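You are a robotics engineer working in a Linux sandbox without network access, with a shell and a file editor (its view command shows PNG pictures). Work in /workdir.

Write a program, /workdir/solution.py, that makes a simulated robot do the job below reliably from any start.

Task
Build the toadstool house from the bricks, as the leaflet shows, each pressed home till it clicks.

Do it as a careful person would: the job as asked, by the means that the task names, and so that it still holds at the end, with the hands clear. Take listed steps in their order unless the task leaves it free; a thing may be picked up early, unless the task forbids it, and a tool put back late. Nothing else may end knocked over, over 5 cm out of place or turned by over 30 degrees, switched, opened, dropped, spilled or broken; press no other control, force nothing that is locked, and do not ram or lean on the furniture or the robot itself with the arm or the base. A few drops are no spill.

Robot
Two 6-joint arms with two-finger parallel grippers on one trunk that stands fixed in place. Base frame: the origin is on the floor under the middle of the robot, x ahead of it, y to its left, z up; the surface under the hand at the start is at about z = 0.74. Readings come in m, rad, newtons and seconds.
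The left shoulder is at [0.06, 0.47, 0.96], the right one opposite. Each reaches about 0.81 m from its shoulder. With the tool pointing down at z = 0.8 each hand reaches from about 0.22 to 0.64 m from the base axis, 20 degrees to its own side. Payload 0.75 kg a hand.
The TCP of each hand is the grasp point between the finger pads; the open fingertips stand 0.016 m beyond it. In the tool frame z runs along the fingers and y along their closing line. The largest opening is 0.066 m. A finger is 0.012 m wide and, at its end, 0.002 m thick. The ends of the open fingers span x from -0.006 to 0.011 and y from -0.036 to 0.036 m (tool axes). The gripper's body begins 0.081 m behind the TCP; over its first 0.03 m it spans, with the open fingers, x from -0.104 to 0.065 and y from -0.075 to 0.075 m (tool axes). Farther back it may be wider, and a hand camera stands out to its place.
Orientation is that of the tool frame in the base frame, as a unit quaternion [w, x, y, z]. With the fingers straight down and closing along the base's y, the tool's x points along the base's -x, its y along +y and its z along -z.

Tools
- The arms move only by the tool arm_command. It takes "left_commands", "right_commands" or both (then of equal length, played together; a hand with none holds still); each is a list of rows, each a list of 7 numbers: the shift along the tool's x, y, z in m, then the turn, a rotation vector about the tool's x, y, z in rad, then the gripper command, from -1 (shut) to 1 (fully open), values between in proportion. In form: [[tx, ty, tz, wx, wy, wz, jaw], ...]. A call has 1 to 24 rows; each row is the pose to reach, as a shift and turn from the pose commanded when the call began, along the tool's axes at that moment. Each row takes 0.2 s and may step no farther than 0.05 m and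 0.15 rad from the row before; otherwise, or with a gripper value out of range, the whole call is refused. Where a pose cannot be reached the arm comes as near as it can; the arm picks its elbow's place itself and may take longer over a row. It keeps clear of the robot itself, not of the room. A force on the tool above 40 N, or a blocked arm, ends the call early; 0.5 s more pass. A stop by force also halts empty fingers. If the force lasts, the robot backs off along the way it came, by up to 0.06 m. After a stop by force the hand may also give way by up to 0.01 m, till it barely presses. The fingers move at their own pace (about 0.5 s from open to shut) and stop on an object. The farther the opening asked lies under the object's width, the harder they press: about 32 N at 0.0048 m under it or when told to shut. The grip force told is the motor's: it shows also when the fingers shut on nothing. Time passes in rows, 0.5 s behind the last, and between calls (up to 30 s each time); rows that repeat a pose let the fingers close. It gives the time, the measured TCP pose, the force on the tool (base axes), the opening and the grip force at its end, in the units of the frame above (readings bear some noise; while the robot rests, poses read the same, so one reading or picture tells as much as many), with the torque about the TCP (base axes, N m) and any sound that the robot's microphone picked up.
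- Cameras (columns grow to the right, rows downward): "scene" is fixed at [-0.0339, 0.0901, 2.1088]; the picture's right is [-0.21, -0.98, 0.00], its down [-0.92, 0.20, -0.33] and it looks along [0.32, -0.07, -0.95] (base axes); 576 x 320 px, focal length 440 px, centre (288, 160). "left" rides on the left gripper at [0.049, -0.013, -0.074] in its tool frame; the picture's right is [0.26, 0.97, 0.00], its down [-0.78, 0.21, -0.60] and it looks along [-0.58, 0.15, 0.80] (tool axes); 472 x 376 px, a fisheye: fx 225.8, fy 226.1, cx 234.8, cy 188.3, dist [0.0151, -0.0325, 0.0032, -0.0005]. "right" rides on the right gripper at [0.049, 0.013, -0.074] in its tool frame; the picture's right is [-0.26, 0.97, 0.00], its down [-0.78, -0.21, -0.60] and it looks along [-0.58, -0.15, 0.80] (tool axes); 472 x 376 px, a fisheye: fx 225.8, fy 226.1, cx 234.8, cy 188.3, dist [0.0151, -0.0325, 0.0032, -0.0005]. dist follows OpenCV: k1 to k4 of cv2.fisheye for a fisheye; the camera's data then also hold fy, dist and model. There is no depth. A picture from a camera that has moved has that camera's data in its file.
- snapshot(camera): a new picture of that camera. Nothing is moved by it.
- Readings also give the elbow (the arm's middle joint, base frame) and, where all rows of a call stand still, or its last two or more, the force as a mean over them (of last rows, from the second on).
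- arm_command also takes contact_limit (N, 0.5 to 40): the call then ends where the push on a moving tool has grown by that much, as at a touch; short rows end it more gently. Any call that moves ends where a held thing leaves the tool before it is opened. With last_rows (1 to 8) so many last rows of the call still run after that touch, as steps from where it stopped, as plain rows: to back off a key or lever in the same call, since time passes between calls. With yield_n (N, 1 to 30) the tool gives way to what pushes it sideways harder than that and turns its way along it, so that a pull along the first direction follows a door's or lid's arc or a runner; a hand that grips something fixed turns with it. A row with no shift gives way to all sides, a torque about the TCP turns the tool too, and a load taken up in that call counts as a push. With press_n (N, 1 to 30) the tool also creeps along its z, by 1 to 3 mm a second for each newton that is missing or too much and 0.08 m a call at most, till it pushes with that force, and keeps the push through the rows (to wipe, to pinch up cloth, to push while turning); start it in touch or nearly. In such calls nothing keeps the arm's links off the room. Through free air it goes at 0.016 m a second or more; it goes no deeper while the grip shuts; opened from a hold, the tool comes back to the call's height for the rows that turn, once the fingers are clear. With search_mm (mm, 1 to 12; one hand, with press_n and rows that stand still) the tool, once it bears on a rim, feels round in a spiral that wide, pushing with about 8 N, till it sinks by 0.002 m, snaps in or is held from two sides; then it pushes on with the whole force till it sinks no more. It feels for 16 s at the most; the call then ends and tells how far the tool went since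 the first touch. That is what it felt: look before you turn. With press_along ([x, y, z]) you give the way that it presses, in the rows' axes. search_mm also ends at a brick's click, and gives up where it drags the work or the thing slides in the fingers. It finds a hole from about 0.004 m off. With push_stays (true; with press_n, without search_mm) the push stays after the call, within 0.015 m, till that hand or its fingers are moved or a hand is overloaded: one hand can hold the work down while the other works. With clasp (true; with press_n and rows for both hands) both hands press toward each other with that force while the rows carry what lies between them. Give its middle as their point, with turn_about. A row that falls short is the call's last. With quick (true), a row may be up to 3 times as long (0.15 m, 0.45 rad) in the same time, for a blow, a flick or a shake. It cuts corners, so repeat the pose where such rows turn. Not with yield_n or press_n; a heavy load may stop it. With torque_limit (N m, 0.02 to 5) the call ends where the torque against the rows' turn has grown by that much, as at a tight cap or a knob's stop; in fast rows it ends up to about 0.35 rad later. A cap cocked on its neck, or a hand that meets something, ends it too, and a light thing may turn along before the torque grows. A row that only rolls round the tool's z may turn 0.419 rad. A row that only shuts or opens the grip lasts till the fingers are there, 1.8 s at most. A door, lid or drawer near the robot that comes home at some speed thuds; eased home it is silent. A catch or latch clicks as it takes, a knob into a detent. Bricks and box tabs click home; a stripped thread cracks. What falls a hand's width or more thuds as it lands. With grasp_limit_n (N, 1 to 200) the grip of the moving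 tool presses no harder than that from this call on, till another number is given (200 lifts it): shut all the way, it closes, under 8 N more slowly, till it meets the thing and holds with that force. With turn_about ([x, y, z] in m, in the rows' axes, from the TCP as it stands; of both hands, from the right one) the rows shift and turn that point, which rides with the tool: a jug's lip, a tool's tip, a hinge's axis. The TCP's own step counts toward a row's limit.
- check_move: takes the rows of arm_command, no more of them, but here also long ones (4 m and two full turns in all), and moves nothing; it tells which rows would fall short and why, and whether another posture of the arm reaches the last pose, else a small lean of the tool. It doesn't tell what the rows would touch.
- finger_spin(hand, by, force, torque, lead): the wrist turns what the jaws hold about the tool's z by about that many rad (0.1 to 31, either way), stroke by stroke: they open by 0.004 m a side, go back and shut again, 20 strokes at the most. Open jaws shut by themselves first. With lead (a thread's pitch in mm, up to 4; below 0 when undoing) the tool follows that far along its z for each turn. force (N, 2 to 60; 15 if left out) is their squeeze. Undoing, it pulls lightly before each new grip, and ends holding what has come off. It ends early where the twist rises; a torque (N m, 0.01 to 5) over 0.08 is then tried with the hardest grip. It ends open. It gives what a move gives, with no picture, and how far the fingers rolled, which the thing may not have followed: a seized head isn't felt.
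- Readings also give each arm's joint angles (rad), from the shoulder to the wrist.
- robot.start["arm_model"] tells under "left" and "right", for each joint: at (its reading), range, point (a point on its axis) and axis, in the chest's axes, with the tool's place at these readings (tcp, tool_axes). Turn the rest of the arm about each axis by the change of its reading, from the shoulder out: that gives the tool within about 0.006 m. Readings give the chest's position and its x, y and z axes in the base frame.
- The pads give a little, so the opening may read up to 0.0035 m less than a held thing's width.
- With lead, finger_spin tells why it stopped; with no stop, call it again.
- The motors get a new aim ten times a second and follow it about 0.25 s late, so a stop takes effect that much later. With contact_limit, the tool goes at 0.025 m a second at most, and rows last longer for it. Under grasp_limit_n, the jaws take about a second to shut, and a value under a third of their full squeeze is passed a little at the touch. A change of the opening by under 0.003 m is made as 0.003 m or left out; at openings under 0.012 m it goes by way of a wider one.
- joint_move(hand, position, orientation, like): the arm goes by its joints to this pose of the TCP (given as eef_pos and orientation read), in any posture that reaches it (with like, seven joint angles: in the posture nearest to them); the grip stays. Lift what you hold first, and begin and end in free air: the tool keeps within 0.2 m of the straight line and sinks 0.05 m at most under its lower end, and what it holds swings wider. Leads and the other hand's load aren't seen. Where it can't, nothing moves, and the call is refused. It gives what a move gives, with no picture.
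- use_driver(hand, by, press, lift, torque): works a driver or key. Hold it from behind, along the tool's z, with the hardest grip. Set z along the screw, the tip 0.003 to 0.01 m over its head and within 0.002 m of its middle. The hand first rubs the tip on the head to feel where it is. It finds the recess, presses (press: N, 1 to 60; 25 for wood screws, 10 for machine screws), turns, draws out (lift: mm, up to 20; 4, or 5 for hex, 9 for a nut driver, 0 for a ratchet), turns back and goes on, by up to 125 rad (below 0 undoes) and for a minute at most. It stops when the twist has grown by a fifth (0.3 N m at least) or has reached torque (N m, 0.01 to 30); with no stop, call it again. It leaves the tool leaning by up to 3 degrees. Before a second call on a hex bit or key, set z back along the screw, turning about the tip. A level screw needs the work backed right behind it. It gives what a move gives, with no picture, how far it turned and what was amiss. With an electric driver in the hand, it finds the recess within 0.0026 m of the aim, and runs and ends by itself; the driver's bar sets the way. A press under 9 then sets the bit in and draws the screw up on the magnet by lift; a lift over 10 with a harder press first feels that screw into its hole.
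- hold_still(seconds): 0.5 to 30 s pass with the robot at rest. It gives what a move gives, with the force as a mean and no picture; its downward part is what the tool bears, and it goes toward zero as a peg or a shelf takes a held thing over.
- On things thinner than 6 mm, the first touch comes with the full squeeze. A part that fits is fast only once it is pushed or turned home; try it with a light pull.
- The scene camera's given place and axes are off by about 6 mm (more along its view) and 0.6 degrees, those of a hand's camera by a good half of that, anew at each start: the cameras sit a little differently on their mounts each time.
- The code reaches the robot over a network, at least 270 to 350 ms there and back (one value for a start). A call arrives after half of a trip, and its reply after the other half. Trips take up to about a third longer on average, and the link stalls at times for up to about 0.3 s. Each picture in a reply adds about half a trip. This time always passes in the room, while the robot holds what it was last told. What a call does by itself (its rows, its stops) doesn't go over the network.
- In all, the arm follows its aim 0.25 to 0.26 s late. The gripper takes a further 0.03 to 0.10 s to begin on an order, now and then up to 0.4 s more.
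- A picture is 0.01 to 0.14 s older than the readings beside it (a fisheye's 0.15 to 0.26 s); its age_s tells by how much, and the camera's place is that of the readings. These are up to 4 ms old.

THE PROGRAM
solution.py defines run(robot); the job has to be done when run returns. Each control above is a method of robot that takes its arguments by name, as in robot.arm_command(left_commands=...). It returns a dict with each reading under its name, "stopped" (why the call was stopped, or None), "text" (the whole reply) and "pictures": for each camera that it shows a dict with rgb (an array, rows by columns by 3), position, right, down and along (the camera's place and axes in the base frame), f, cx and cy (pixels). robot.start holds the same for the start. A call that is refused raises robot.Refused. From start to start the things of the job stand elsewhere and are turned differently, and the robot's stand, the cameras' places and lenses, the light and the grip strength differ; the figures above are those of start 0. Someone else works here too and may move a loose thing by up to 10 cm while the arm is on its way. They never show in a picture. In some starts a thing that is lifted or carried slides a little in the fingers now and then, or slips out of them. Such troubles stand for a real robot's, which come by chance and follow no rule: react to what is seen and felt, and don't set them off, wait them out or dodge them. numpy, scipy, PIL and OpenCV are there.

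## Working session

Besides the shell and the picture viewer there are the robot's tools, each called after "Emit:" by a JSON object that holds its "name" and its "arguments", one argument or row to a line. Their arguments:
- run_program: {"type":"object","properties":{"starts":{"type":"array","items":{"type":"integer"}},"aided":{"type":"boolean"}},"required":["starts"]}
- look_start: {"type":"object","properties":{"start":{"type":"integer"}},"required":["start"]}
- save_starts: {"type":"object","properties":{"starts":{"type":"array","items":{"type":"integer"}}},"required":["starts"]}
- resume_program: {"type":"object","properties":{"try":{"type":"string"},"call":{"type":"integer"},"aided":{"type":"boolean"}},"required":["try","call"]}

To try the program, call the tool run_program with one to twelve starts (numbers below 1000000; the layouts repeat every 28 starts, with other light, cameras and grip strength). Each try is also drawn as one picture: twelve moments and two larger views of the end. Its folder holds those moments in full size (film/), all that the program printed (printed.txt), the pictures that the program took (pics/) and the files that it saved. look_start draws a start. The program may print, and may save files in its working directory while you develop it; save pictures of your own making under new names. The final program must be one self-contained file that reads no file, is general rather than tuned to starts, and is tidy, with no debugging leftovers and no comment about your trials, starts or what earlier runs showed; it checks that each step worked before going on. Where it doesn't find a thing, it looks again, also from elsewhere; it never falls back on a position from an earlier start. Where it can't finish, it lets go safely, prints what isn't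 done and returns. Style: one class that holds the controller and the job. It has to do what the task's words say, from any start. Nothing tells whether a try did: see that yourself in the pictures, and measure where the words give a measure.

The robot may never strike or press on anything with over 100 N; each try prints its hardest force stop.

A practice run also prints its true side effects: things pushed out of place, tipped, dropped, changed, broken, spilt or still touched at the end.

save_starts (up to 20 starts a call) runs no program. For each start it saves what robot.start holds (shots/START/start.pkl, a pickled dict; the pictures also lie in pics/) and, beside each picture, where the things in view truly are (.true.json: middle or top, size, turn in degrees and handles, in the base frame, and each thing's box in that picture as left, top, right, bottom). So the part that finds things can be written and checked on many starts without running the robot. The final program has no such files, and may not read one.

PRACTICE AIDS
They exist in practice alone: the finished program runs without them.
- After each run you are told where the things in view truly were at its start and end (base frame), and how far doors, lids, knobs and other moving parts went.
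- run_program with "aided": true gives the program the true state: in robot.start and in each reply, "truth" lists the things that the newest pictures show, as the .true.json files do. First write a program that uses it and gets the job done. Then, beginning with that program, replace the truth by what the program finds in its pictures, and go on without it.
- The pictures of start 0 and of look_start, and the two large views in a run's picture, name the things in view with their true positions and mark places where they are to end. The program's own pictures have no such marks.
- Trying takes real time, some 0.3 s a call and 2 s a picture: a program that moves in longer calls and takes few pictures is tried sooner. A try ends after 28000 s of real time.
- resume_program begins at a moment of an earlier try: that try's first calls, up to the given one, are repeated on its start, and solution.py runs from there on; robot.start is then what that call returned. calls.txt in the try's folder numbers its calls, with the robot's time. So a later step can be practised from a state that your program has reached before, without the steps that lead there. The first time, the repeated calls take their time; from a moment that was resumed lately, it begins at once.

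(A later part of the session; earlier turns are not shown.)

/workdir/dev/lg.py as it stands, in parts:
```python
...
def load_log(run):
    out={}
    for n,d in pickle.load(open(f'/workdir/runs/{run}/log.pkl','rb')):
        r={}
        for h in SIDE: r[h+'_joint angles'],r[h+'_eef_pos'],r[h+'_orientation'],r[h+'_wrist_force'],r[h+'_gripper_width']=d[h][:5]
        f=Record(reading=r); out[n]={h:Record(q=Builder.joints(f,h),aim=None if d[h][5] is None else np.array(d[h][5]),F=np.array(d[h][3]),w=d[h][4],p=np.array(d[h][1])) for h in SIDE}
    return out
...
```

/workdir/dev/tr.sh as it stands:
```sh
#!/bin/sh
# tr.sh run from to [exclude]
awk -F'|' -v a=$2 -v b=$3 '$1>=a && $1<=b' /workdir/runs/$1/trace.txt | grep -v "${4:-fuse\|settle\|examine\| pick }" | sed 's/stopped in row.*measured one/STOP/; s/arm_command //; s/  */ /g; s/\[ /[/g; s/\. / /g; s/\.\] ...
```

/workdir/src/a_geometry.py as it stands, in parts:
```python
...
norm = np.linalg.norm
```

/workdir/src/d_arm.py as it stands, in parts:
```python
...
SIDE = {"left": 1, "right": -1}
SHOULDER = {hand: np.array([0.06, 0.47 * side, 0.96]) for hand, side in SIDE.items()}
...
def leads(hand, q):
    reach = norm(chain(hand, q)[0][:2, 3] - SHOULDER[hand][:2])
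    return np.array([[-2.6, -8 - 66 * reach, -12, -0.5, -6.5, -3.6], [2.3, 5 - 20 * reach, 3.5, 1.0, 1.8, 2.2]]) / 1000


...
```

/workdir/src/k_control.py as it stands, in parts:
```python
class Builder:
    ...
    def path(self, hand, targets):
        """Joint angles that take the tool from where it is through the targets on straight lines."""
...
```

```bash
cd /workdir && W=170 dev/tr.sh 031_start35 30 60 'settle'; echo;  W=170 dev/tr.sh 031_start35 455 480 'settle|fuse'; cat dev/lg.py
```

```text
30| fuse yellow 2x2 [-9.4 1.3 1.9 2.2 2.9 -1 ] chi 1.7 match 0.70 col 0.88 n 167
30| examine red [619.7 -36 ] [('slope', 154, 0.66, 1.0), ('2x2', 102, 0.39, 0.99), ('flat', -19, 0.19, 0.69), ('2x4', -53, 0.14, 0.75)]
30| fuse red slope [-0 0 -1.5 0.1 0.7 -0 ] chi 0.1 match 0.66 col 1.00 n 135
30| examine white [645.1 -133.5] [('2x2', 188, 0.76, 0.89), ('slope', 147, 0.67, 0.89)]
30| fuse white 2x2 [-0 -0 -2.4 0.7 0.5 -0 ] chi 0.3 match 0.76 col 0.89 n 167
32| examine red [508.7 -177.9] [('slope', 161, 0.74, 1.0), ('2x2', 127, 0.55, 1.0)]
32| fuse red slope [0 -0 -0.8 0 -0.1 -0 ] chi 0.0 match 0.74 col 1.00 n 122
32| examine white [374.7 -92.8] []
32| examine white [466 -327.5] [('2x2', 209, 0.81, 0.98), ('slope', 161, 0.72, 0.98)]
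32| fuse white 2x2 [-0 -0 -0.5 0.5 -0.1 0 ] chi 0.0 match 0.81 col 0.98 n 171
34| fuse yellow 2x2 [-2 3.5 3.2 0.6 0.3 -1.1] chi 1.6 match 0.85 col 0.94 n 174
34| fuse red slope [2 -1.3 -3.4 -0.2 1.1 -0.3] chi 0.5 match 0.69 col 1.00 n 123
34| examine white [378.9 -137.2] [('arch', 336, 0.76, 0.86), ('2x2', 115, 0.57, 0.46), ('slope', 77, 0.51, 0.43)]
34| fuse white arch [0 -0 0.7 0.2 0.1 0 ] chi 0.2 match 0.76 col 0.86 n 366
34| MAP [('warch', [377, -138]), ('w2x2', [465, -333]), ('rslope', [508, -182]), ('w2x2', [647, -138]), ('rslope', [620, -37]), ('r2x2', [337, 316]), ('oround', [385, 418
36| SITE left [466.1 61.4 740 ] [-0 -0 -90.4] [460 120 740] [-0 -0 -116.9] 14.3 False
36| BRING white slope [419.8 170.2] left 0.0 0.0 [360 232] 0.04
38| examine white [419.8 170.2] [('slope', 156, 0.75, 0.9), ('2x2', 119, 0.48, 0.88), ('arch', -102, 0.12, 0.42)]
38| fuse white slope [0 -0 1.1 -0.3 0.1 -0 ] chi 0.6 match 0.75 col 0.90 n 131
38| fuse red slope [0.4 -0.6 0.1 0.2 -0.1 -0.2] chi 0.5 match 0.76 col 1.00 n 121
38| fuse white 2x2 [0.1 -0.3 0.3 -0.7 0.1 0 ] chi 0.4 match 0.78 col 0.97 n 168
38| fuse red 2x2 [0.5 1.1 -0.5 -0.2 0 -0.3] chi 0.6 match 0.77 col 1.00 n 166
38| fuse red 2x4 [0.6 -0.3 -0 -0 -0.2 -0.1] chi 0.3 match 0.65 col 1.00 n 273
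38| fuse yellow 2x2 [2.7 -2.1 -1.4 -0.4 -0.2 0.2] chi 0.5 match 0.59 col 1.00 n 166
40| pick slope 0.048 [-2 0.1 -1.4 0.3 0.2 -0.3]
40| pick slope 0.048 [-2 0.1 -1.4 0.3 0.2 -0.3]
41| gripped 30.4
44| put [1.4 -0.4 -0.4 0.1 -0 0.1]
45| ** STOP None
46| MISHAP the left arm was stopped: STOP 
52| fuse red 2x2 [-0.4 1.4 -3.5 1.1 1 0.7] chi 1.3 match 0.73 col 1.00 n 173
52| fuse red 2x2 [1.9 0.3 -2.8 -0.4 -0.1 -0.2] chi 0.7 match 0.63 col 0.99 n 173
52| fuse orange round [0.5 1.5 -1.3 0.4 0.2 -0.4] chi 0.3 match 0.69 col 1.00 n 125
52| examine white [360.7 232.3] [('slope', 151, 0.65, 0.97), ('2x2', 103, 0.44, 0.96)]
52| fuse white slope [0 -0 -0.1 0.1 0.2 0 ] chi 0.0 match 0.65 col 0.97 n 133
52| MAP [('wslope', [361, 231]), ('warch', [377, -139]), ('w2x2', [465, -333]), ('rslope', [508, -182]), ('w2x2', [647, -139]), ('rslope', [620, -38]), ('r2x2', [337, 316
54| SITE left [466.2 60.9 740 ] [-0 -0 -90.4] [460 120 740] [-0 -0 -116.9] 12.5 False
56| fuse green base [-0.7 0.7 1.7 -0.5 0.3 0 ] chi 5.4 match 0.83 col 1.00 n 1088
56| fuse yellow 2x2 [1.9 -0.2 -2.3 -0.1 0.4 -0.6] chi 1.3 match 0.62 col 0.94 n 167
56| fuse red 2x4 [0.7 1.4 -1.4 0.6 -0.5 0 ] chi 0.9 match 0.74 col 1.00 n 256
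56| fuse red slope [0.6 -0.2 -1 -0.5 0.1 -1.5] chi 0.6 match 0.67 col 1.00 n 130
58| touch 0.04809644256269407 [0.1 0.9 2.8 0.1 0.1 0.1] [-4.9, 5.7, 12.3]
59| slid [-1.2 -3.3 2.7 -0.3 -0.3 -0.2] [6.7, -9.6, 3.9]

458| fuse green base [-0.9 1.5 -0.6 0.1 0.2 0.1] chi 1.8 match 0.72 col 0.98 n 940
458| seat [0 -0 0.1 0 0 -0 ] match 0.75 col 1.00 n 155
458| STEP 13 red slope 805.4 clicks 12 
458| BRING red slope [511.1 -178.9] right 0.0 0.0 [300 -8] 0.24
461| examine red [511.1 -178.9] [('slope', 173, 0.79, 1.0), ('2x2', 128, 0.57, 1.0), ('2x4', 6, 0.25, 0.67), ('flat', -16, 0.24, 0.65)]
461| fuse red slope [0 0 -1.5 -0.1 0.7 -0 ] chi 1.2 match 0.79 col 1.00 n 139
463| pick slope 0.048 [-2.4 1.4 -6.4 0.1 0.8 -0.2]
464| pick slope 0.048 [-1.9 0.5 -6.6 -0 0.7 -0.3]
465| MISHAP the fingers don't get round the brick 
467| BRING red slope [511.3 -179.6] right 0.0 0.0 [300 -8] 0.24
469| fuse red slope [0.4 0.1 -1.4 0.5 1.2 0.4] chi 1.3 match 0.78 col 1.00 n 139
471| pick slope 0.048 [-1.9 1.3 -5.9 0.1 0.6 -0 ]
472| pick slope 0.048 [-2.2 0.4 -6.3 -0 0.7 0 ]
474| gripped 30.700000000000003
477| put [-3.2 0.6 0.2 0.1 0.6 -0.1]
import sys,pickle,numpy as np
exec(open('/workdir/dev/lib.py').read())
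def load_log(run):
    out={}
    for n,d in pickle.load(open(f'/workdir/runs/{run}/log.pkl','rb')):
        r={}
        for h in SIDE: r[h+'_joint angles'],r[h+'_eef_pos'],r[h+'_orientation'],r[h+'_wrist_force'],r[h+'_gripper_width']=d[h][:5]
        f=Record(reading=r); out[n]={h:Record(q=Builder.joints(f,h),aim=None if d[h][5] is None else np.array(d[h][5]),F=np.array(d[h][3]),w=d[h][4],p=np.array(d[h][1])) for h in SIDE}
    return out
if __name__=='__main__':
    L=load_log(sys.argv[1]); h=sys.argv[2]; last=None
    for n in range(int(sys.argv[3]),int(sys.argv[4])+1):
        if n in L:
            r=L[n][h]; print(n,r.p*1e3,'dq',(r.q-(r.q if last is None else last))*1e3,'aim-q',(r.aim-r.q)*1e3,r.F,r.w); last=r.q
```

```bash
cd /workdir && export OMP_NUM_THREADS=1; python dev/lg.py 031_start35 left 40 48; echo; python dev/lg.py 031_start35 right 459 478; echo;  python dev/lg.py 031_start16 left 43 54; echo; python dev/lg.py 031_start16 right 477 500; python dev/lg.py 031_start16 left 533 541
```

```text
40 [417.1 174.6 761.2] dq [0. 0. 0. 0. 0. 0.] aim-q [ 5.5 -6.1  1.1 -2.1 -8.   1.4] [-1.5  1.7  3. ] 0.0481
41 [417.5 174.3 761. ] dq [ 0.   0.9 -0.6  0.  -2.2 -0.8] aim-q [ 5.5 -6.9  1.7 -2.1 -5.8  2.2] [-4.1  2.5  6. ] 0.0304
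42 [417.8 174.1 787.7] dq [  0.5 -50.7 -11.4  -1.6  66.4   1.2] aim-q [  0.8 -49.   -6.    1.3   1.9   0.1] [ 0.4 -1.3 -4.9] 0.0304
43 [356.5 237.9 771.9] dq [  27.6 -176.5  416.8   -2.2 -241.9  167.7] aim-q [  0.8 -35.4  -0.1   3.2  -2.5   0.6] [ 5.7 -5.3 -4.1] 0.0304
44 [358.6 236.5 761.1] dq [ -0.5  32.4  -8.8   3.7 -25.1  -3.9] aim-q [-3.6 -4.5 -5.  -0.2 -9.4 -1.4] [-4.1  4.   2.6] 0.0304
45 [359.3 236.4 761.7] dq [ 0.2 -1.6 -0.3  2.2 -0.4 -1.1] aim-q [ -0.3 -16.2  -3.9  -2.    0.4   0.4] [-1.2  1.1 -0.8] 0.0354
46 [358.8 236.7 761.8] dq [-0.2  0.4 -1.1 -0.   4.5 -0. ] aim-q [ 0.2 -0.4  1.1  0.  -4.5  0. ] [-2.4  2.7 -0.3] 0.0354
47 [359.5 236.7 761.9] dq [-0.2 -0.2 -0.2  3.5 -2.2 -5.4] aim-q [  0.  -17.6  -4.1  -3.2   2.2   4.7] [ 1.7 -0.4  0.2] 0.0423
48 [359.4 236.4 795.3] dq [  0.  -80.9 -10.1  -3.6  94.3   3.5] aim-q [ -0.  -39.   -9.4   2.6   1.9  -0.1] [ 0.7 -0.6 -4.9] 0.0423

459 [ 295.2 -461.4 1000.8] dq [0. 0. 0. 0. 0. 0.] aim-q [ -6.6 -17.7  -6.4   1.    1.9  -6.9] [ 1.  -1.1  0.3] 0.0658
460 [ 506.9 -175.8  799. ] dq [  570.9  1217.3 -1015.8     8.3  -197.4   361.7] aim-q [  2.2 -19.5  -7.7  -5.8  -6.1   3.3] [-10.7  -6.6   1.9] 0.0658
462 [ 507.9 -177.8  784. ] dq [ -4.5  24.2   7.3   2.  -31.  -17.1] aim-q [  0.3 -18.9   8.3 -10.   -7.3   8.5] [3.  1.7 3.1] 0.0476
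463 [ 506.5 -176.2  758.3] dq [  4.3  46.2   3.    0.2 -47.1  11.9] aim-q [  0.9 -21.   10.2 -10.   -9.3   2.2] [3.  0.7 2.6] 0.0476
464 [ 507.1 -177.1  758.1] dq [-1.1 -0.4  1.5 -2.3 -2.   2. ] aim-q [ -3.  -58.2   8.7  -7.7  -7.3  -0.9] [10.4  6.5 -3.1] 0.0476
465 [ 506.9 -178.   757.6] dq [ -1.8  -1.4   4.8   1.9  -3.8 -13. ] aim-q [ -0.1 -56.8   3.9  -9.6  -1.8   7.4] [12.9  8.3 -2.9] 0.0476
466 [ 507.2 -177.5  757.6] dq [ 0.3  0.2 -0.5  0.4 -1.4  0. ] aim-q [ -0.5 -24.6  -3.7  -0.2   1.4  -0.7] [-1.8 -1.3  3.4] 0.0478
467 [ 506.  -176.6  784.7] dq [ -0.3 -42.1 -15.9   6.6  69.2  -5.4] aim-q [ -0.2 -63.4  -2.   -7.2   0.7   8.7] [-0.4 -0.6 -4. ] 0.0476
468 [ 504.4 -178.1  792.8] dq [  1.1 -14.1  -1.8  -6.7  25.3   9. ] aim-q [  2.6 -69.3  10.2 -10.   -7.9  10. ] [ 0.5  0.7 -4.5] 0.0658
470 [ 508.7 -175.6  790. ] dq [  0.5  -1.5  12.4  -0.5 -43.8   3.4] aim-q [  0.7 -34.6   3.5  -8.9  -3.6   4.8] [6.4 3.1 0. ] 0.0476
471 [ 507.4 -176.3  758.4] dq [  0.5  59.3  -1.    0.5 -45.8  -0.2] aim-q [ -0.3 -19.6   9.3  -9.3  -6.8   4.8] [-0.5 -0.5  2.3] 0.0476
472 [ 507.1 -177.2  758. ] dq [-0.4 -0.2  2.1 -2.2  0.3  0.1] aim-q [ -3.3 -57.    7.2  -7.1  -5.5   4.7] [ 9.1  4.8 -3.6] 0.0476
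473 [ 506.6 -178.3  757.9] dq [-1.8 -3.6  7.7  1.9 -4.7 -0.2] aim-q [ -0.5 -53.5  -0.4  -9.   -0.9   4.9] [11.5  7.8 -3.6] 0.0476
474 [ 506.6 -178.8  758.2] dq [ 0.2 -3.1  4.9 -2.9 -4.1  2.3] aim-q [ -0.6 -50.4  -5.3  -6.1   3.3   2.6] [7.1 4.4 0.1] 0.0307
475 [ 505.1 -178.8  782.9] dq [ -0.  -41.7  -8.    2.8  59.2   1.6] aim-q [ -0.6 -55.3  -8.3  -3.3   0.7   0.1] [ 0.2  0.6 -4. ] 0.0307
476 [293.7  -9.  765.5] dq [ 522.3  -19.8  105.     0.4  -83.5 -366.7] aim-q [  1.3 -14.8 -10.   -8.5  -4.7  -1.3] [-3.4 -8.9  1.4] 0.0307
477 [292.7  -8.7 758.1] dq [  0.7  12.    4.7   4.3 -19.6  -0.8] aim-q [ -0.3  -0.9   2.2 -13.1  -8.4   5.2] [-1.4 -1.1 12.4] 0.0307
478 [291.1  -7.8 758.2] dq [ 1.3  0.1 -0.6  6.7  1.2 -2.6] aim-q [ -1.5 -23.8  -3.6  -6.5  -1.2   1.9] [-1.5 -2.8  0.6] 0.0348

43 [401.7  55.5 788.7] dq [0. 0. 0. 0. 0. 0.] aim-q [ -4.   -3.1 -10.1   3.2  -1.   -4. ] [-1.6  3.4  2.9] 0.0479
44 [400.1  57.7 761.4] dq [ -0.5  43.   15.3   2.8 -51.8  -1.9] aim-q [-3.4 -2.5 -4.9  0.5  2.1 -6.9] [ 2.5 -3.6  3.6] 0.0479
45 [399.9  57.8 761. ] dq [-0.4  0.1  1.3  1.  -0.5 -0.2] aim-q [-3.  -2.6 -6.2 -0.5  2.6 -6.7] [0.7 1.  6.5] 0.0304
46 [398.4  59.2 786.7] dq [ -0.5 -45.8  -3.5  -1.5  58.7   2.9] aim-q [ -1.2 -49.6 -15.2   1.2   2.   -5. ] [-1.3  1.1 -4.4] 0.0304
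47 [397.8  60.5 798.8] dq [ -0.1 -18.1  -8.3   1.3  35.6   0.2] aim-q [ -1.1 -51.8 -11.8  -0.6   1.   -2.5] [-1.1  1.7 -4.9] 0.0304
48 [274.7 152.6 776.9] dq [  -92.3  -375.3   819.8    -7.   -473.1 -1009.9] aim-q [ -4.8   7.8   0.1   2.6  -2.4 -13.8] [ 0.7 -0.9  9.3] 0.0304
49 [276.7 148.5 774. ] dq [ -2.3  10.6  -6.4   3.6 -18.9  -0.2] aim-q [ -2.5  29.7  -7.2   0.4 -15.1 -13.7] [-5.9 10.1 26.2] 0.0304
50 [277.  148.2 774. ] dq [ 0.3 -0.2  0.6  0.  -3.8 -2.1] aim-q [ -1.8  29.9   7.7  -0.3 -11.4 -11.6] [-0.6  3.5 36.6] 0.0304
51 [276.8 148.  773.8] dq [-0.7  0.4 -0.1 -1.2 -0.2  2.2] aim-q [ -1.1  29.4   7.8   1.  -11.2 -13.8] [-1.1  2.1 -0.8] 0.0304
52 [278.1 146.8 808.3] dq [  0.2 -79.3 -17.7  -2.   96.   -0.1] aim-q [  0.4 -37.6  -6.5   2.7   1.4  -2.2] [ 1.  -2.1 -4. ] 0.0304
53 [294.4 476.3 997.1] dq [ 981.9 -769.6  228.4    1.8  569.4  -11. ] aim-q [ -0.2 -23.1 -15.6   1.2   6.   -2.5] [ 0.2 -0.6 -5.7] 0.0304

477 [466.7 -57.8 788.5] dq [0. 0. 0. 0. 0. 0.] aim-q [  2.7  -2.8 -19.5   1.6   1.    1. ] [-8.3 -8.8  2. ] 0.0474
478 [466.1 -57.3 762.2] dq [  0.6  50.1  -8.6   1.3 -33.2  -4.3] aim-q [  1.1 -12.1  -4.4   1.9 -13.   -0.6] [-10.3 -10.6   3.1] 0.0474
479 [467.3 -55.8 762.4] dq [ 0.1  1.1 -2.5  0.2 -7.   0.1] aim-q [  1.  -13.2  -2.    1.7  -6.   -0.7] [-1.6 -2.5  5.5] 0.0306
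480 [468.5 -55.7 790.1] dq [ -0.6 -39.  -18.7  -0.6  58.2  -0.9] aim-q [  1.6 -55.6  -2.    1.2   0.6   0.4] [ 6.   6.4 -4. ] 0.0304
481 [467.8 -56.5 800.3] dq [ -0.3 -15.2  -5.4   0.8  25.8  -2. ] aim-q [  1.6 -51.7 -15.8  -0.1   5.8   2.5] [-0.5 -0.7 -4.8] 0.0304
482 [295.4 -47.9 773.3] dq [  271.4  -300.9   695.2    -8.3  -403.1 -2133. ] aim-q [ 1.6 -5.4  2.3 -2.  -2.8 -0.6] [1.7 2.6 2.7] 0.0304
483 [294.8 -48.7 762.9] dq [  0.3  19.3   6.   -1.9 -25.1   0.1] aim-q [ 0.3  3.  -4.8  0.1 -3.3  5.4] [-1.5 -2.9 10.6] 0.0304
484 [294.9 -49.9 760.5] dq [-2.2  4.4  0.4  3.3 -0.1  0.6] aim-q [  2.1 -26.7  -4.6  -3.1   0.1  -1.3] [0.9 2.1 0.2] 0.0354
485 [295.  -49.7 760.5] dq [ 0.1 -0.   0.  -0.1 -1.2 -0.3] aim-q [-0.1  0.  -0.   0.1  1.2  0.3] [ 0.9  2.2 -0.8] 0.0354
486 [294.9 -49.7 760.5] dq [ 0.1 -0.   0.1  0.1  0.   0. ] aim-q [ -0.3 -22.2  -4.3   0.2  -0.   -0.7] [ 0.5  2.3 -1.6] 0.0423
487 [296.2 -50.2 793.6] dq [ -1.2 -63.5 -12.5  -0.3  80.7  -3.2] aim-q [  0.9 -47.3  -6.6   0.7  -0.8   2.2] [ 0.7  0.4 -4.2] 0.0423
488 [ 324.4 -373.8  801.9] dq [-703.4 -496.   853.5   -6.7 -358.2 -307.2] aim-q [ -4.  -30.3   2.2   1.   -2.3   2.2] [ 6.9  3.3 -3.7] 0.066
490 [ 326.2 -372.9  786.6] dq [ -2.9  53.8   1.7   3.7 -58.2   1.3] aim-q [ 0.7 -2.5 -0.6 -2.2 -2.   5.6] [-0.8  0.7  3.3] 0.0479
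491 [ 325.8 -371.1  762.6] dq [  4.6  86.6   1.9 -11.2 -86.7  13.5] aim-q [ 0.1  0.4  5.7  5.9 -9.9 -5.7] [1.9 0.7 4.4] 0.0479
492 [ 325.3 -370.9  762.1] dq [ 0.   1.2  1.6  2.9 -3.4 -4.5] aim-q [ 0.  -0.8  4.1  3.  -6.5 -1.2] [ 1.2 -0.7  7.9] 0.0304
493 [ 324.8 -372.1  792.2] dq [  -0.9 -106.5   -5.    13.2  113.6  -17.4] aim-q [  0.9 -26.9 -14.1  -9.4   2.   10.6] [-2.3  0.  -6.8] 0.0304
494 [298.6 -48.2 787.7] dq [ 700.9  472.4 -851.6   -6.4  364.6  314.1] aim-q [  6.2  23.3  -0.5   1.4 -18.8   8. ] [ -3.9 -11.   20.5] 0.0304
495 [301.9 -39.4 787.8] dq [  2.7   6.5 -10.6  -2.5 -32.    5.4] aim-q [  3.5  44.4  -3.2   5.7 -12.5   2.9] [ -5.7 -13.8  27.8] 0.0306
496 [302.  -38.6 787.8] dq [ 0.1  1.6 -3.2  1.9  0.2 -0.5] aim-q [  3.4  42.9  15.4   3.8 -12.7   2.3] [-0.6 -2.1 30.8] 0.0304
497 [302.3 -39.  787.9] dq [-0.8 -0.8  1.5 -1.3 -0.9  0.5] aim-q [  4.2  43.6  13.9   5.1 -11.8   1.7] [ 0.  -1.7  0.8] 0.0304
498 [303.2 -40.1 820.7] dq [ -0.6 -60.6 -16.   -0.4  79.7  -0.5] aim-q [  1.3 -44.9 -13.3   1.7   4.3  -4.2] [ 0.4 -0.1 -6.3] 0.0304
499 [ 299.7 -145.6  773.6] dq [-124.2 -107.8  405.3    5.7 -249.7    5. ] aim-q [ -2.1 -36.1  -0.5  -1.7  -1.    0.7] [ 5.5  7.6 -4.6] 0.0304
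500 [ 300.  -144.4  763.9] dq [  0.1  24.8  -0.5   0.2 -28.5  -1.9] aim-q [ -1.2   3.  -13.5  -3.4  -3.4  -2.9] [-4.4 -5.9  7.3] 0.0304
533 [304.  -60.5 797.8] dq [0. 0. 0. 0. 0. 0.] aim-q [ -4.9 -28.4  33.5   5.9 -21.2  -0.9] [ 2.6 -5.9  3.4] 0.066
535 [302.7 -63.9 783.3] dq [ -3.7  43.  -36.7  -2.   -5.1 -27.8] aim-q [ -4.2 -29.6  23.5   6.6 -26.2  -2.3] [-6.6 16.4  1.6] 0.0479
536 [301.9 -63.5 756.3] dq [ -0.8  31.6  27.8   0.  -61.6   0.2] aim-q [ -3.5 -23.7  20.8   6.6 -11.5   3.2] [ 1.5 -4.2  2.1] 0.0479
537 [300.6 -63.4 756.2] dq [-0.1  2.9 -5.2 -5.5  6.4  1.5] aim-q [ -2.4 -66.5  26.   12.2 -17.9   0.5] [-0.4 -0.6 -4.1] 0.0479
538 [300.7 -62.6 754.6] dq [-0.  -2.9 11.   2.3 -7.6 -0.2] aim-q [ -2.4 -63.6  15.    9.9 -10.3   0.1] [  8.4 -19.4  -5.2] 0.0479
539 [301.1 -62.3 754.5] dq [-0.  -0.3  1.3  2.5 -1.4  0.2] aim-q [ -2.4 -63.3  13.6   7.3  -8.9  -0.1] [ 2.3 -6.3  1.1] 0.0308
540 [301.1 -61.8 777.4] dq [  0.1 -16.  -45.2   0.3  76.8   1.9] aim-q [ -1.7 -77.2  25.2   0.5 -20.4  -2.2] [-1.2  1.8 -4.6] 0.0308
541 [301.3 -61.9 778.9] dq [ 0.2 -3.7  2.4  0.1 -0.3  0. ] aim-q [ -1.9 -73.5  22.7   0.3 -20.1  -2.2] [-5.3 12.6 -0.3] 0.0308
```

```bash
cd /workdir && sed -n '44,47p' runs/031_start35/calls.txt | cut -c1-400;  sed -n '483,486p' runs/031_start16/calls.txt | cut -c1-400; sed -n '190,194p' runs/031_start42/calls.txt | cut -c1-300; python dev/lg.py 031_start42 left 186 196; ls runs/031_start16 runs/031_start16/pics | head -40
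```

```text
44 87.1 s arm_command
45 88.3 s arm_command
46 89.3 s joint_move
47 90.9 s arm_command
483 885.7 s arm_command
484 886.8 s arm_command
485 887.9 s joint_move
486 889.4 s arm_command
190 332.6 s arm_command
191 334.1 s arm_command
192 334.9 s joint_move
193 336.4 s arm_command
194 338.0 s arm_command
186 [459.1  74.3 790.9] dq [0. 0. 0. 0. 0. 0.] aim-q [ -0.1 -11.2  -4.2  -7.2   6.1  -0.7] [ 3.3 -1.4  4.6] 0.0306
187 [457.2  74.9 790.6] dq [-0.1  0.2  0.6 -4.5  7.3  0.3] aim-q [ -0.  -11.4  -4.8  -4.7   0.9  -1. ] [-2.8  2.1  0.9] 0.0306
188 [457.7  74.4 790.5] dq [ 0.1  0.2 -0.2 -0.2 -3.1 -0.2] aim-q [ -0.2 -11.4  -4.1   0.4  -6.9  -0.5] [-5.1  4.3  2.7] 0.0306
189 [458.1  74.1 790.4] dq [ 0.1  1.3 -2.4  0.   0.6  0. ] aim-q [-0.2  7.1 -1.9  0.2 -0.6 -0.7] [ 1.6 -1.8 13.6] 0.0306
190 [458.1  74.1 790.3] dq [-0.   0.7 -1.1  0.   0.5 -0. ] aim-q [-0.1 20.6  7.1  0.7  0.5 -0.7] [ 1.2 -1.5 17.8] 0.0306
191 [458.2  74.2 790.2] dq [ 0.6 -0.4  1.1 -1.4 -0.7  0.2] aim-q [-0.8 34.4  9.7  2.3  2.9 -0.9] [ 6.1 -6.2 23.5] 0.0306
192 [456.9  75.5 786.7] dq [ 0.   4.9  2.9 -0.1 -0.3  0. ] aim-q [-0.8 29.5  6.8  2.4  3.2 -0.9] [-4.8  5.9  0. ] 0.0306
193 [456.8  75.1 785.8] dq [-0.5  0.3  2.5 -0.2 -4.4 -0.1] aim-q [  0.4 -25.8  -6.8   0.4   4.4  -0.6] [ 4.3 -4.2  0.1] 0.0346
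194 [456.1  76.4 788.5] dq [ 0.1 -1.2 -7.1  2.  18.9 -0.1] aim-q [  0.2 -56.2  -8.5  -1.6  -1.   -0.5] [-1.2  2.8 -3.8] 0.0346
195 [454.3  78.  788.3] dq [-0.1 -0.5  2.  -0.4  9.2  0. ] aim-q [  0.2 -61.7   2.9  -2.1  -2.   -0.5] [ 6.  -6.8 -4. ] 0.0348
196 [455.8  76.3 818.5] dq [  0.2 -38.3 -31.1  -1.4  64.4   0. ] aim-q [  0.1 -63.3  -8.3  -0.7   0.2  -0.4] [ 0.9 -0.3 -4.7] 0.0416
runs/031_start16:
calls.txt
ck_10.bin
ck_177.bin
ck_221.bin
ck_254.bin
ck_289.bin
ck_330.bin
ck_353.bin
ck_392.bin
ck_427.bin
ck_450.bin
ck_473.bin
ck_601.bin
ck_643.bin
ck_674.bin
ck_701.bin
ck_738.bin
ck_760.bin
ck_781.bin
film
film.png
log.pkl
pics
printed.txt
solution.py
trace.txt

runs/031_start16/pics:
000_left.json
000_left.png
000_right.json
000_right.png
000_scene.json
000_scene.png
003_left.json
003_left.png
006_left.json
006_left.png
009_right.json
```

```bash
cd /workdir && export OMP_NUM_THREADS=1; cat > dev/ld.py <<'E'
import sys,glob,os
sys.argv=sys.argv[:1]+sys.argv[1:]
exec(open('/workdir/dev/lg.py').read().split("if __name__")[0])
tot={}
for d in sorted(glob.glob('/workdir/runs/%s_start*'%sys.argv[1])):
    run=os.path.basename(d); L=load_log(run); ns=sorted(L)
    for h in SIDE:
        R={}
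        for a,b in zip(ns,ns[1:]):
            A,B=L[a][h],L[b][h]
            if A.aim is None or B.aim is None: continue
            dq=B.q-A.q; dp=B.p-A.p
            if abs(dq[0])>0.02 or abs(dp[2])<0.012 or abs(dp[2])>0.04 or abs(dq[5])>0.1: continue
            if B.F[2]>8: continue
            ld=leads(h,B.q); reach=norm(B.p[:2]-SHOULDER[h][:2])
            for j in (1,2,4):
                if abs(dq[j])>0.012:
                    w=int(dq[j]>0); R.setdefault((j,w),[]).append((reach,(B.aim-B.q-ld[w])[j]*1e3))
        s='%-12s %-5s'%(run,h)
        for k in ((1,0),(1,1),(2,0),(2,1),(4,0),(4,1)):
            v=np.array(R.get(k,[]))
            s+=' | j%d%s %3d %6.1f±%4.1f'%(k[0],'-+'[k[1]],len(v),np.median(v[:,1]),v[:,1].std()) if len(v)>2 else ' |'+' '*20
            if len(v)>2: tot.setdefault(k,[]).append(np.c_[v,v[:,1]-np.median(v[:,1])])
        print(s)
for k,v in tot.items():
    v=np.vstack(v); print(k,'all mean %.1f sd %.1f within sd %.1f slope/reach %.1f'%(v[:,1].mean(),v[:,1].std(),v[:,2].std(),np.polyfit(v[:,0],v[:,2],1)[0]))
E
python dev/ld.py 031
```

```text
031_start1   left  | j1-  19   -7.0± 3.4 | j1+  18    3.6± 2.8 | j2-   9    3.0±10.2 | j2+   7   -3.9± 2.9 | j4-  16    0.9± 4.3 | j4+  19    1.2± 4.4
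031_start1   right | j1-  38   -7.2± 3.1 | j1+  49   -0.8± 3.0 | j2-  24    3.7± 5.7 | j2+  27   -5.0± 5.3 | j4-  47    1.7± 4.0 | j4+  39    1.0± 5.0
031_start10  left  | j1-  56   -6.4± 3.2 | j1+  64    0.3± 7.4 | j2-  32    0.7± 6.5 | j2+  30   -3.4± 7.2 | j4-  65    2.4± 3.7 | j4+  58    0.5± 4.5
031_start10  right | j1-  13   -5.4± 3.1 | j1+  13    0.4± 1.6 | j2-   7    4.0± 4.4 |                     | j4-  11    1.3± 3.1 | j4+  13   -0.3± 4.4
031_start15  left  | j1-  38   -7.1± 2.7 | j1+  53   -1.6± 2.4 | j2-  22    3.4± 3.3 | j2+  22   -2.2± 5.6 | j4-  53    0.9± 4.6 | j4+  38   -1.2± 3.3
031_start15  right | j1-  20   -7.6± 3.4 | j1+  15    0.7± 2.4 | j2-  10    7.3± 5.8 | j2+   3   -3.5± 0.4 | j4-  15    3.5± 3.7 | j4+  20   -2.2± 5.4
031_start16  left  | j1-  47   -7.0± 4.5 | j1+  55    0.1± 5.8 | j2-  31    2.5±10.7 | j2+  31   -5.8± 7.6 | j4-  56    2.3± 4.8 | j4+  50    0.8± 5.4
031_start16  right | j1-  18   -5.8± 2.7 | j1+  16   -0.2± 2.5 | j2-   7    5.9± 3.4 |                     | j4-  16    1.7± 4.3 | j4+  18   -0.9± 2.9
031_start29  left  | j1-  21   -9.4± 2.9 | j1+  18   -0.0± 3.1 | j2-   9   10.0± 5.6 | j2+   9   -1.6± 5.7 | j4-  17    3.1± 4.6 | j4+  21    0.9± 3.5
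031_start29  right | j1-  39   -7.1± 2.2 | j1+  50   -0.2± 3.0 | j2-  22    2.6± 3.7 | j2+  25   -4.7± 7.2 | j4-  52    1.5± 5.3 | j4+  39    1.3± 2.9
031_start32  left  | j1-  60   -5.8± 3.1 | j1+  75    0.3± 2.5 | j2-  41    2.1± 5.8 | j2+  38   -4.4± 4.3 | j4-  71    2.8± 4.2 | j4+  65    0.7± 4.9
031_start32  right | j1-   4   -3.9± 2.5 | j1+   5   -4.0± 4.5 | j2-   3    1.9± 8.6 |                     |                     | j4+   5   -2.1± 4.0
031_start35  left  | j1-  44   -6.9± 4.2 | j1+  54   -0.6± 6.3 | j2-  30    6.2± 7.5 | j2+  26   -2.4± 4.7 | j4-  56    2.0± 3.8 | j4+  45   -1.2± 5.3
031_start35  right | j1-  13  -15.1± 3.9 | j1+  10  -11.0± 4.2 | j2-   8    9.3± 8.7 | j2+   3    4.0± 6.9 | j4-   7    0.2± 1.7 | j4+  14   -1.2± 4.2
031_start37  left  | j1-  39   -6.9± 4.0 | j1+  49   -0.2± 2.2 | j2-  19   -0.2± 5.5 | j2+  22   -5.3± 7.9 | j4-  52    1.6± 4.2 | j4+  40    1.9± 4.2
031_start37  right | j1-  15   -7.1± 2.8 | j1+  14   -3.1± 2.9 | j2-  10    7.2± 5.5 | j2+   6   -0.6± 3.0 | j4-  12   -0.8± 3.7 | j4+  17   -0.3± 4.7
031_start40  left  | j1-  46   -7.6± 3.0 | j1+  56    1.2± 3.2 | j2-  33    1.1± 6.8 | j2+  29   -4.8± 6.3 | j4-  60    2.4± 5.0 | j4+  46    1.9± 4.7
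031_start40  right | j1-  19   -8.3± 2.9 | j1+  17    1.6± 2.5 | j2-   7    4.4± 8.7 | j2+   4   -3.2± 2.1 | j4-  15    3.4± 4.1 | j4+  20    0.5± 5.4
031_start42  left  | j1-  40   -6.1± 3.4 | j1+  55    0.4± 2.4 | j2-  26    2.8± 4.6 | j2+  23   -5.7± 4.0 | j4-  52    3.8± 4.3 | j4+  40   -0.9± 3.7
031_start42  right | j1-  15   -8.1± 3.0 | j1+  14   -1.3± 2.6 | j2-   4   -1.4± 7.9 | j2+   3   -7.4± 4.9 | j4-  12    5.0± 4.6 | j4+  17   -0.1± 3.8
031_start46  left  | j1-  25   -9.4± 4.1 | j1+  26   -1.7± 3.5 | j2-  21    7.0± 7.9 | j2+   8    2.6± 2.7 | j4-  22   -0.9± 4.5 | j4+  28   -3.5± 4.8
031_start46  right | j1-  46   -6.0± 3.2 | j1+  56   -1.4± 2.7 | j2-  32    2.1± 5.3 | j2+  27   -5.1± 4.3 | j4-  53    1.6± 4.2 | j4+  47    1.2± 3.9
031_start49  left  | j1-  46   -9.8± 3.3 | j1+  54    0.7± 3.3 | j2-  26    6.2± 5.9 | j2+  30   -5.1± 4.1 | j4-  56    1.5± 4.1 | j4+  47   -1.2± 4.4
031_start49  right | j1-  19   -7.9± 3.5 | j1+  22   -0.9± 2.9 | j2-  16    6.5± 8.5 | j2+   7   -2.0± 4.8 | j4-  17    0.9± 4.8 | j4+  20   -2.4± 4.3
(1, 0) all mean -7.3 sd 3.8 within sd 3.4 slope/reach -8.3
(1, 1) all mean -0.6 sd 4.2 within sd 3.9 slope/reach -4.4
(2, 0) all mean 3.2 sd 7.0 within sd 6.8 slope/reach -3.3
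(2, 1) all mean -4.0 sd 5.9 within sd 5.7 slope/reach -11.7
(4, 0) all mean 1.9 sd 4.4 within sd 4.4 slope/reach 3.1
(4, 1) all mean -0.2 sd 4.6 within sd 4.5 slope/reach -12.2
```

```bash
cd /workdir && W=150 dev/tr.sh 031_start10 238 256 'settle|fuse|examine'; echo; W=150 dev/tr.sh 031_start10 458 474 'settle|fuse|examine'; echo; W=150 dev/tr.sh 031_start10 662 678 'settle|fuse|examine'; echo; W=150 dev/tr.sh 031_start32 528 544 'settle|fuse|examine'; echo; W=150 dev/tr.sh 031_start49 62 78 'settle|fuse|examine'; echo; W=130 dev/tr.sh 031_start15 305 392 'settle|fuse|examine'
```

```text
238| pick arch 0.048 [-0.6 -0.5 -1.4 0 0 -0 ]
238| pick arch 0.048 [-0.6 -0.5 -1.4 0 0 -0 ]
239| gripped 30.700000000000003
242| put [0.2 0.3 0 -0 -0 0.2]
248| fuse white arch [-2.1 -0.2 2.1 -0.3 -0.4 0.2] chi 4.9 match 0.82 col 0.85 n 382
248| fuse blue round [-1.3 2.4 -2.1 0.2 0.3 0.3] chi 1.3 match 0.46 col 0.92 n 124
248| fuse green base [-0.1 1.8 -0.2 -0.2 -0.1 0 ] chi 2.0 match 0.49 col 0.71 n 1072
250| pick arch 0.048 [-1 2.1 -5.1 0.6 0 -0.1]
251| pick arch 0.048 [-0.1 0.7 -2.7 0.3 0 0 ]
253| gripped 29.5
254| MISHAP the brick has shifted in the fingers 

458| put [-0.4 -1 -0 -0 -0 0 ]
464| fuse red slope [-2.9 -0.8 -1 -0 0.5 0.5] chi 0.6 match 0.78 col 1.00 n 132
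464| fuse blue round [-0.9 -0.5 -0.2 -0.4 -0.5 -0 ] chi 1.1 match 0.71 col 0.99 n 124
466| pick slope 0.048 [-1.3 1.7 -2.6 0.3 0.2 -0.1]
467| pick slope 0.048 [-0.7 0.5 -1.6 0.4 0.3 -0.1]
468| gripped 31.0
472| held [-0.8 0.3 -3.7 -0.1 -0.1 0 ] match 0.28 0.27 0.70 tilted by [0 0 0 0 0 0]
472| fuse green base [-0 -0.3 0.8 -0.2 -0 -0.4] chi 1.1 match 0.65 col 0.98 n 698
472| MISHAP the brick has shifted in the fingers 
474| fuse green base [0.5 0.2 0.7 -0.3 -0.1 -0 ] chi 2.5 match 0.63 col 0.99 n 829

662| ** None click
662| press 13 [-15.8 14.9 -3.9 7 0.5 -1.6] [2.7, -2.0, 9.7]
666| fuse green base [-2.2 1.3 -0.3 -0.2 -0.1 0.1] chi 1.1 match 0.59 col 0.94 n 1106
666| seat [0 0 -0.2 0 -0 -0 ] match 0.59 col 1.00 n 120
666| STEP 17 blue round 1146.1 clicks 16 
670| fuse blue round [0.4 -0.4 2.3 0 -0.5 0.6] chi 4.2 match 0.51 col 0.98 n 102
672| pick round 0.048 [-1 -0.2 -2.9 0.1 0.4 0.1]
673| pick round 0.048 [-1.2 1.1 -4.3 0.3 0.4 0.1]
675| gripped 30.700000000000003
676| MISHAP the brick has shifted in the fingers 

528| put [-1 -1.2 -0.1 -0.2 0 0.2]
535| fuse red slope [-1.8 0.2 1.1 -0.2 0.2 0.1] chi 0.8 match 0.88 col 0.99 n 133
535| fuse green base [-2.2 -1.9 1.2 -0.4 0.3 -0 ] chi 7.8 match 0.48 col 0.72 n 1430
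537| pick slope 0.048 [-1.2 0.6 -2.4 -0.1 0.1 -0 ]
537| pick slope 0.048 [-1.2 0.6 -2.4 -0.1 0.1 -0 ]
538| gripped 30.700000000000003
542| held [0.6 0.3 -2.4 -0 0 -0.2] match 0.80 0.79 0.83 tilted by [-0 -0.1 0 -0.2 0.2 0 ]
542| fuse green base [-0.2 -0.2 0 0.1 0.1 -0.1] chi 0.6 match 0.70 col 0.87 n 751
542| MISHAP the brick has shifted in the fingers 
544| fuse green base [0.3 0.4 -0 -0 0.1 0.2] chi 2.6 match 0.70 col 0.88 n 929

64| put [0.4 0 -0.3 0.1 0 -0.2]
70| examine white [380.7 -21.5] [('2x2', 139, 0.53, 0.79), ('slope', 117, 0.54, 0.79), ('arch', 32, 0.28, 0.64)]
70| fuse white 2x2 [0 -0 -0.5 0.7 -0.1 0 ] chi 0.2 match 0.53 col 0.79 n 158
70| fuse white 2x2 [-0 1.6 -0.4 0.7 0.1 1.1] chi 1.4 match 0.56 col 0.92 n 153
70| fuse yellow 2x2 [0.1 -2.3 -2 0.5 -0.5 -1.1] chi 1.0 match 0.68 col 1.00 n 166
70| fuse white 2x2 [0.3 0 0.2 -0.3 -1.1 0.4] chi 0.2 match 0.56 col 0.93 n 165
72| pick 2x2 0.048 [-1.3 2.2 -5.1 0.7 0.5 0.1]
73| pick 2x2 0.048 [-0.3 1.3 -4.8 0.5 0.2 0 ]
75| gripped 30.8
76| MISHAP the brick has shifted in the fingers 

305| press 13 [-5.5 7.5 40.4 -2.6 6.2 -6.9] [1.7, -2.0, 18.1]
306| press 19 [-6.1 5.5 39.3 -2.8 6.1 -6.8] [3.0, -2.7, 21.9]
309| held [0 0 -0 0 0 0] match 0.68 0.67 0.69 tilted by [0.1 0.2 0.2 0.2 -0.1 -0.1]
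309| fuse green base [-0.5 -0.2 1 -1.9 0.1 -0.4] chi 6.7 match 0.70 col 0.93 n 539
309| raised 5.2944127370936345
311| held [0 0 -0 0 0 0] match 0.66 0.67 0.69 tilted by [0.1 0.2 0.2 0.3 -0.2 -0.1]
311| fuse green base [-0.1 -0.4 -0.2 -0.4 -0.7 -0.4] chi 3.6 match 0.70 col 0.95 n 550
311| raised 6.708887180014833
311| settle [-1.3 -1 0 -1.1 -0 0.1] [1.6 0.3 0.1] [0.5 -46.8 -11.8 -0.3 9.3 -0.7]
312| settle [-0.5 0.3 0 -0.8 -0.2 0.1] [0.1 0.5 0 ] [-0.2 -9.7 -5.1 -1 1.9 -2.9]
313| settle [-0.4 0.2 0 -0.8 -0.2 0.1] [0.2 0.4 0 ] [-0.3 -11.6 -4.1 0.4 3.6 -0.7]
314| settle [-0.4 0.2 0 -0.8 -0.2 0.1] [0.1 0.4 0 ] [-0.1 -10.8 -4.4 0.3 5.8 -0.7]
315| settle [-0.5 0 0 -0.8 -0.3 0 ] [0.3 0.3 0 ] [-0.5 -10.3 -4.3 0.1 7.5 -0.8]
316| TRY 7 [-0 3.2 26.9 -8.7 4.4 -0.4] [-4.2, 3.5, 8.7]
317| press 13 [2.8 2.6 0.1 -9.6 4.6 -0.8] [-1.6, 1.5, 12.5]
318| ** None click
318| press 19 [2.2 2.9 -1.5 -9.6 4.6 -0.7] [-3.7, 2.5, 17.8]
319| ** joint_move None pop, click
323| fuse green base [0.5 1 -0.2 0.8 -0.3 -0.2] chi 6.4 match 0.57 col 0.90 n 1091
323| seat [0 -0 1.4 0 0 0 ] match 0.53 col 0.94 n 363
323| STEP 6 red 2x4 558.2 clicks 5 
325| examine red [321.8 81.6] [('2x4', 257, 0.7, 1.0), ('2x2', 173, 0.71, 0.85), ('flat', 170, 0.68, 1.0), ('slope', 134, 0.62, 0.
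325| fuse red 2x4 [0 -0 -1.5 0.6 0.2 0 ] chi 2.2 match 0.70 col 1.00 n 264
325| fuse red 2x2 [-0.4 -5.1 -3.4 0.4 -0.9 1 ] chi 2.7 match 0.60 col 1.00 n 165
327| pick 2x4 0.048 [-1.2 1.4 -1.8 0.3 0.2 0 ]
327| pick 2x4 0.048 [-1.2 1.4 -1.8 0.3 0.2 0 ]
328| gripped 30.4
333| held [-0.2 0.2 -0 0 0 -0.2] match 0.65 0.66 0.66 tilted by [-0.2 -0.3 0.1 -0.5 0.3 0.1]
333| fuse green base [-0.1 -0.4 -0.1 0 -0.2 -0.1] chi 0.5 match 0.58 col 0.84 n 762
335| held [0 -0 0 -0 0 -0] match 0.66 0.66 0.69 tilted by [-0.2 -0.3 0.2 -0.5 0.3 0.1]
335| fuse green base [0.2 -0 0.1 -0 -0.2 0 ] chi 0.4 match 0.62 col 0.79 n 689
335| settle [1.1 -0.5 0 -0.4 -0.4 0.2] [0.3 1.2 0.2] [-1.6 -8.9 6.6 -0.5 -10.6 -0.1]
336| settle [0.6 0.5 0 -0.1 -0.3 0.3] [0.7 0.1 0.2] [-0.6 -11.4 -5.1 3.6 -6.4 -3 ]
337| settle [-0.1 0.1 0 -0.2 -0 0.3] [0 0.1 0.2] [0.6 -11.1 -4.6 -0.9 1.8 1.5]
338| TRY 7 [1.7 0.8 36.6 2.5 -1.5 -2.8] [-0.1, -0.1, 9.4]
339| press 13 [3.9 2.5 29.3 3 0.6 -2.1] [-2.0, 2.4, 15.5]
340| press 19 [2.6 7.4 4.5 5.2 -1.4 -0.4] [-0.9, 1.8, 16.9]
341| press 25 [3.1 6.1 3 5.1 -1.5 -0.4] [-3.2, 3.2, 24.5]
342| press 31 [3.2 6.7 2.2 5.1 -0.6 -0.8] [-3.1, 1.8, 28.0]
343| CLIPPED time_s: 593.5
344| press 34 [0.4 5 5.9 4.6 0.6 -1.1] [-4.4, 2.7, 0.6]
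345| held [0 0 0 0 -0 -0] match 0.65 0.68 0.68 tilted by [-0.3 -0.4 0.4 -0.5 0.4 0.1]
345| fuse green base [-0.5 0.2 0.2 -0 -0.2 -0.3] chi 0.8 match 0.65 col 0.78 n 673
345| sunk [0.2 0.4 0.5 0.3 0.4 0.2]
349| fuse green base [0.1 -0.5 0.5 -0.3 0.1 0 ] chi 1.7 match 0.60 col 0.92 n 1098
349| seat [0 0 0.7 -0 0 0 ] match 0.69 col 1.00 n 262
351| fuse green base [-0.8 0.5 0.2 0 0.6 -0 ] chi 4.7 match 0.54 col 0.92 n 1179
353| settle [1.1 -1.1 0 -0.2 -0.2 -0 ] [0.2 1.5 0 ] [0.4 -3.5 -3.4 0.8 0.4 1.2]
354| settle [1.3 -0.4 0 -0 -0.3 -0.1] [0.5 1.3 0 ] [-0.2 -14.5 -4.4 3.3 -11.6 -0.9]
355| settle [0.1 0.5 0 0.1 0 -0 ] [0.4 0.2 0 ] [0.5 -11.3 -3.7 -1.5 -6.1 -0.4]
355| THUMB red 2x4 [2.1 -2.1 23.4] -0.79 0.0201
356| TRY 7 [-4.6 0.3 4.8 0.5 1.9 0.9] [-6.2, 5.8, 6.4]
357| press 13 [-3.3 2.2 1.2 1 2.1 0.2] [0.4, 0.8, 16.3]
358| press 19 [-2 2.3 0.4 1 2 0.3] [6.9, -4.8, 23.6]
359| press 24 [0.6 0.8 -0.2 0.5 1.9 0.5] [5.1, -3.4, 27.5]
360| press 28 [0.1 1.4 -0.2 0.3 2.7 0.9] [2.0, -1.9, 31.6]
361| press 31 [2.4 2.2 -0.4 0.5 1 0.1] [1.3, -0.9, 31.3]
362| press 33 [2.2 2.3 -1.2 0.5 0.9 1 ] [0.9, -0.6, 31.4]
363| press 35 [3 0.4 -1.8 -0.1 0.9 1.3] [8.6, -6.7, 39.2]
364| thumbed False 0.48737111670971167
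367| fuse green base [0.2 -0.5 -0.2 -0.4 0 -0.1] chi 2.3 match 0.55 col 0.92 n 1188
367| seat [-0 0 0 -0 0 -0] match 0.61 col 1.00 n 292
369| fuse green base [0.1 0.1 -0.3 -0.2 -0.1 -0.1] chi 1.1 match 0.59 col 0.93 n 1038
371| settle [1.3 -1.2 0 -0.3 -0.5 -0.1] [0.1 1.7 0.1] [-0.5 -7.3 1.2 2.5 -5.4 -2.3]
372| settle [-0.3 -0.6 0 -0.1 -0.1 -0.1] [0.6 0.2 0.1] [-0.6 -12 -4.7 -0.7 -6.8 -0.7]
372| THUMB red 2x4 [11 0 23.4] 0.0 0.0135
373| TRY 7 [4.6 3.2 5.7 2 0.4 0.9] [-6.1, 5.9, 5.3]
374| press 13 [5.1 1.2 5.8 1.8 2.1 1.5] [-0.6, -0.2, 15.8]
375| press 19 [5.8 2.3 4.7 2 2 1.5] [5.8, -4.5, 23.8]
376| press 25 [6.4 4.1 3.6 2.1 2 1.6] [5.0, -1.9, 26.3]
377| press 29 [7.3 1.4 2.2 1.4 1.2 1.7] [11.7, -7.3, 34.6]
378| thumbed False 0.8143555114431544
381| fuse green base [0.2 0.1 -0.5 -0.1 0 0.2] chi 0.8 match 0.58 col 0.94 n 1046
381| seat [0 0 0.2 -0 0 0 ] match 0.74 col 1.00 n 262
383| fuse green base [0.1 -0.5 0.7 -0.2 -0.1 -0.2] chi 2.4 match 0.56 col 0.92 n 1145
385| settle [1.5 -1.3 0 -0.4 -0.6 0.1] [0 2 0.1] [-2.4 -8.2 3.6 2.7 -9 -6.9]
386| settle [0.8 -0 0 0 -0.4 0 ] [0.5 0.6 0 ] [-0.7 -10.9 -5 3.9 -8.4 -0.7]
386| THUMB red 2x4 [-5 0 23.4] 0.0 0.0135
387| TRY 7 [-5.7 5.8 6 3.5 3.1 -0.1] [-5.9, 5.0, 6.7]
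388| press 13 [-5.6 5.6 3.9 3.6 4.6 0.3] [0.0, 0.6, 15.9]
389| ** None click
389| press 19 [-6.9 5.9 2.2 3.8 4.6 0.3] [5.0, -2.9, 19.4]
390| thumbed True 0.5120046308468851
```

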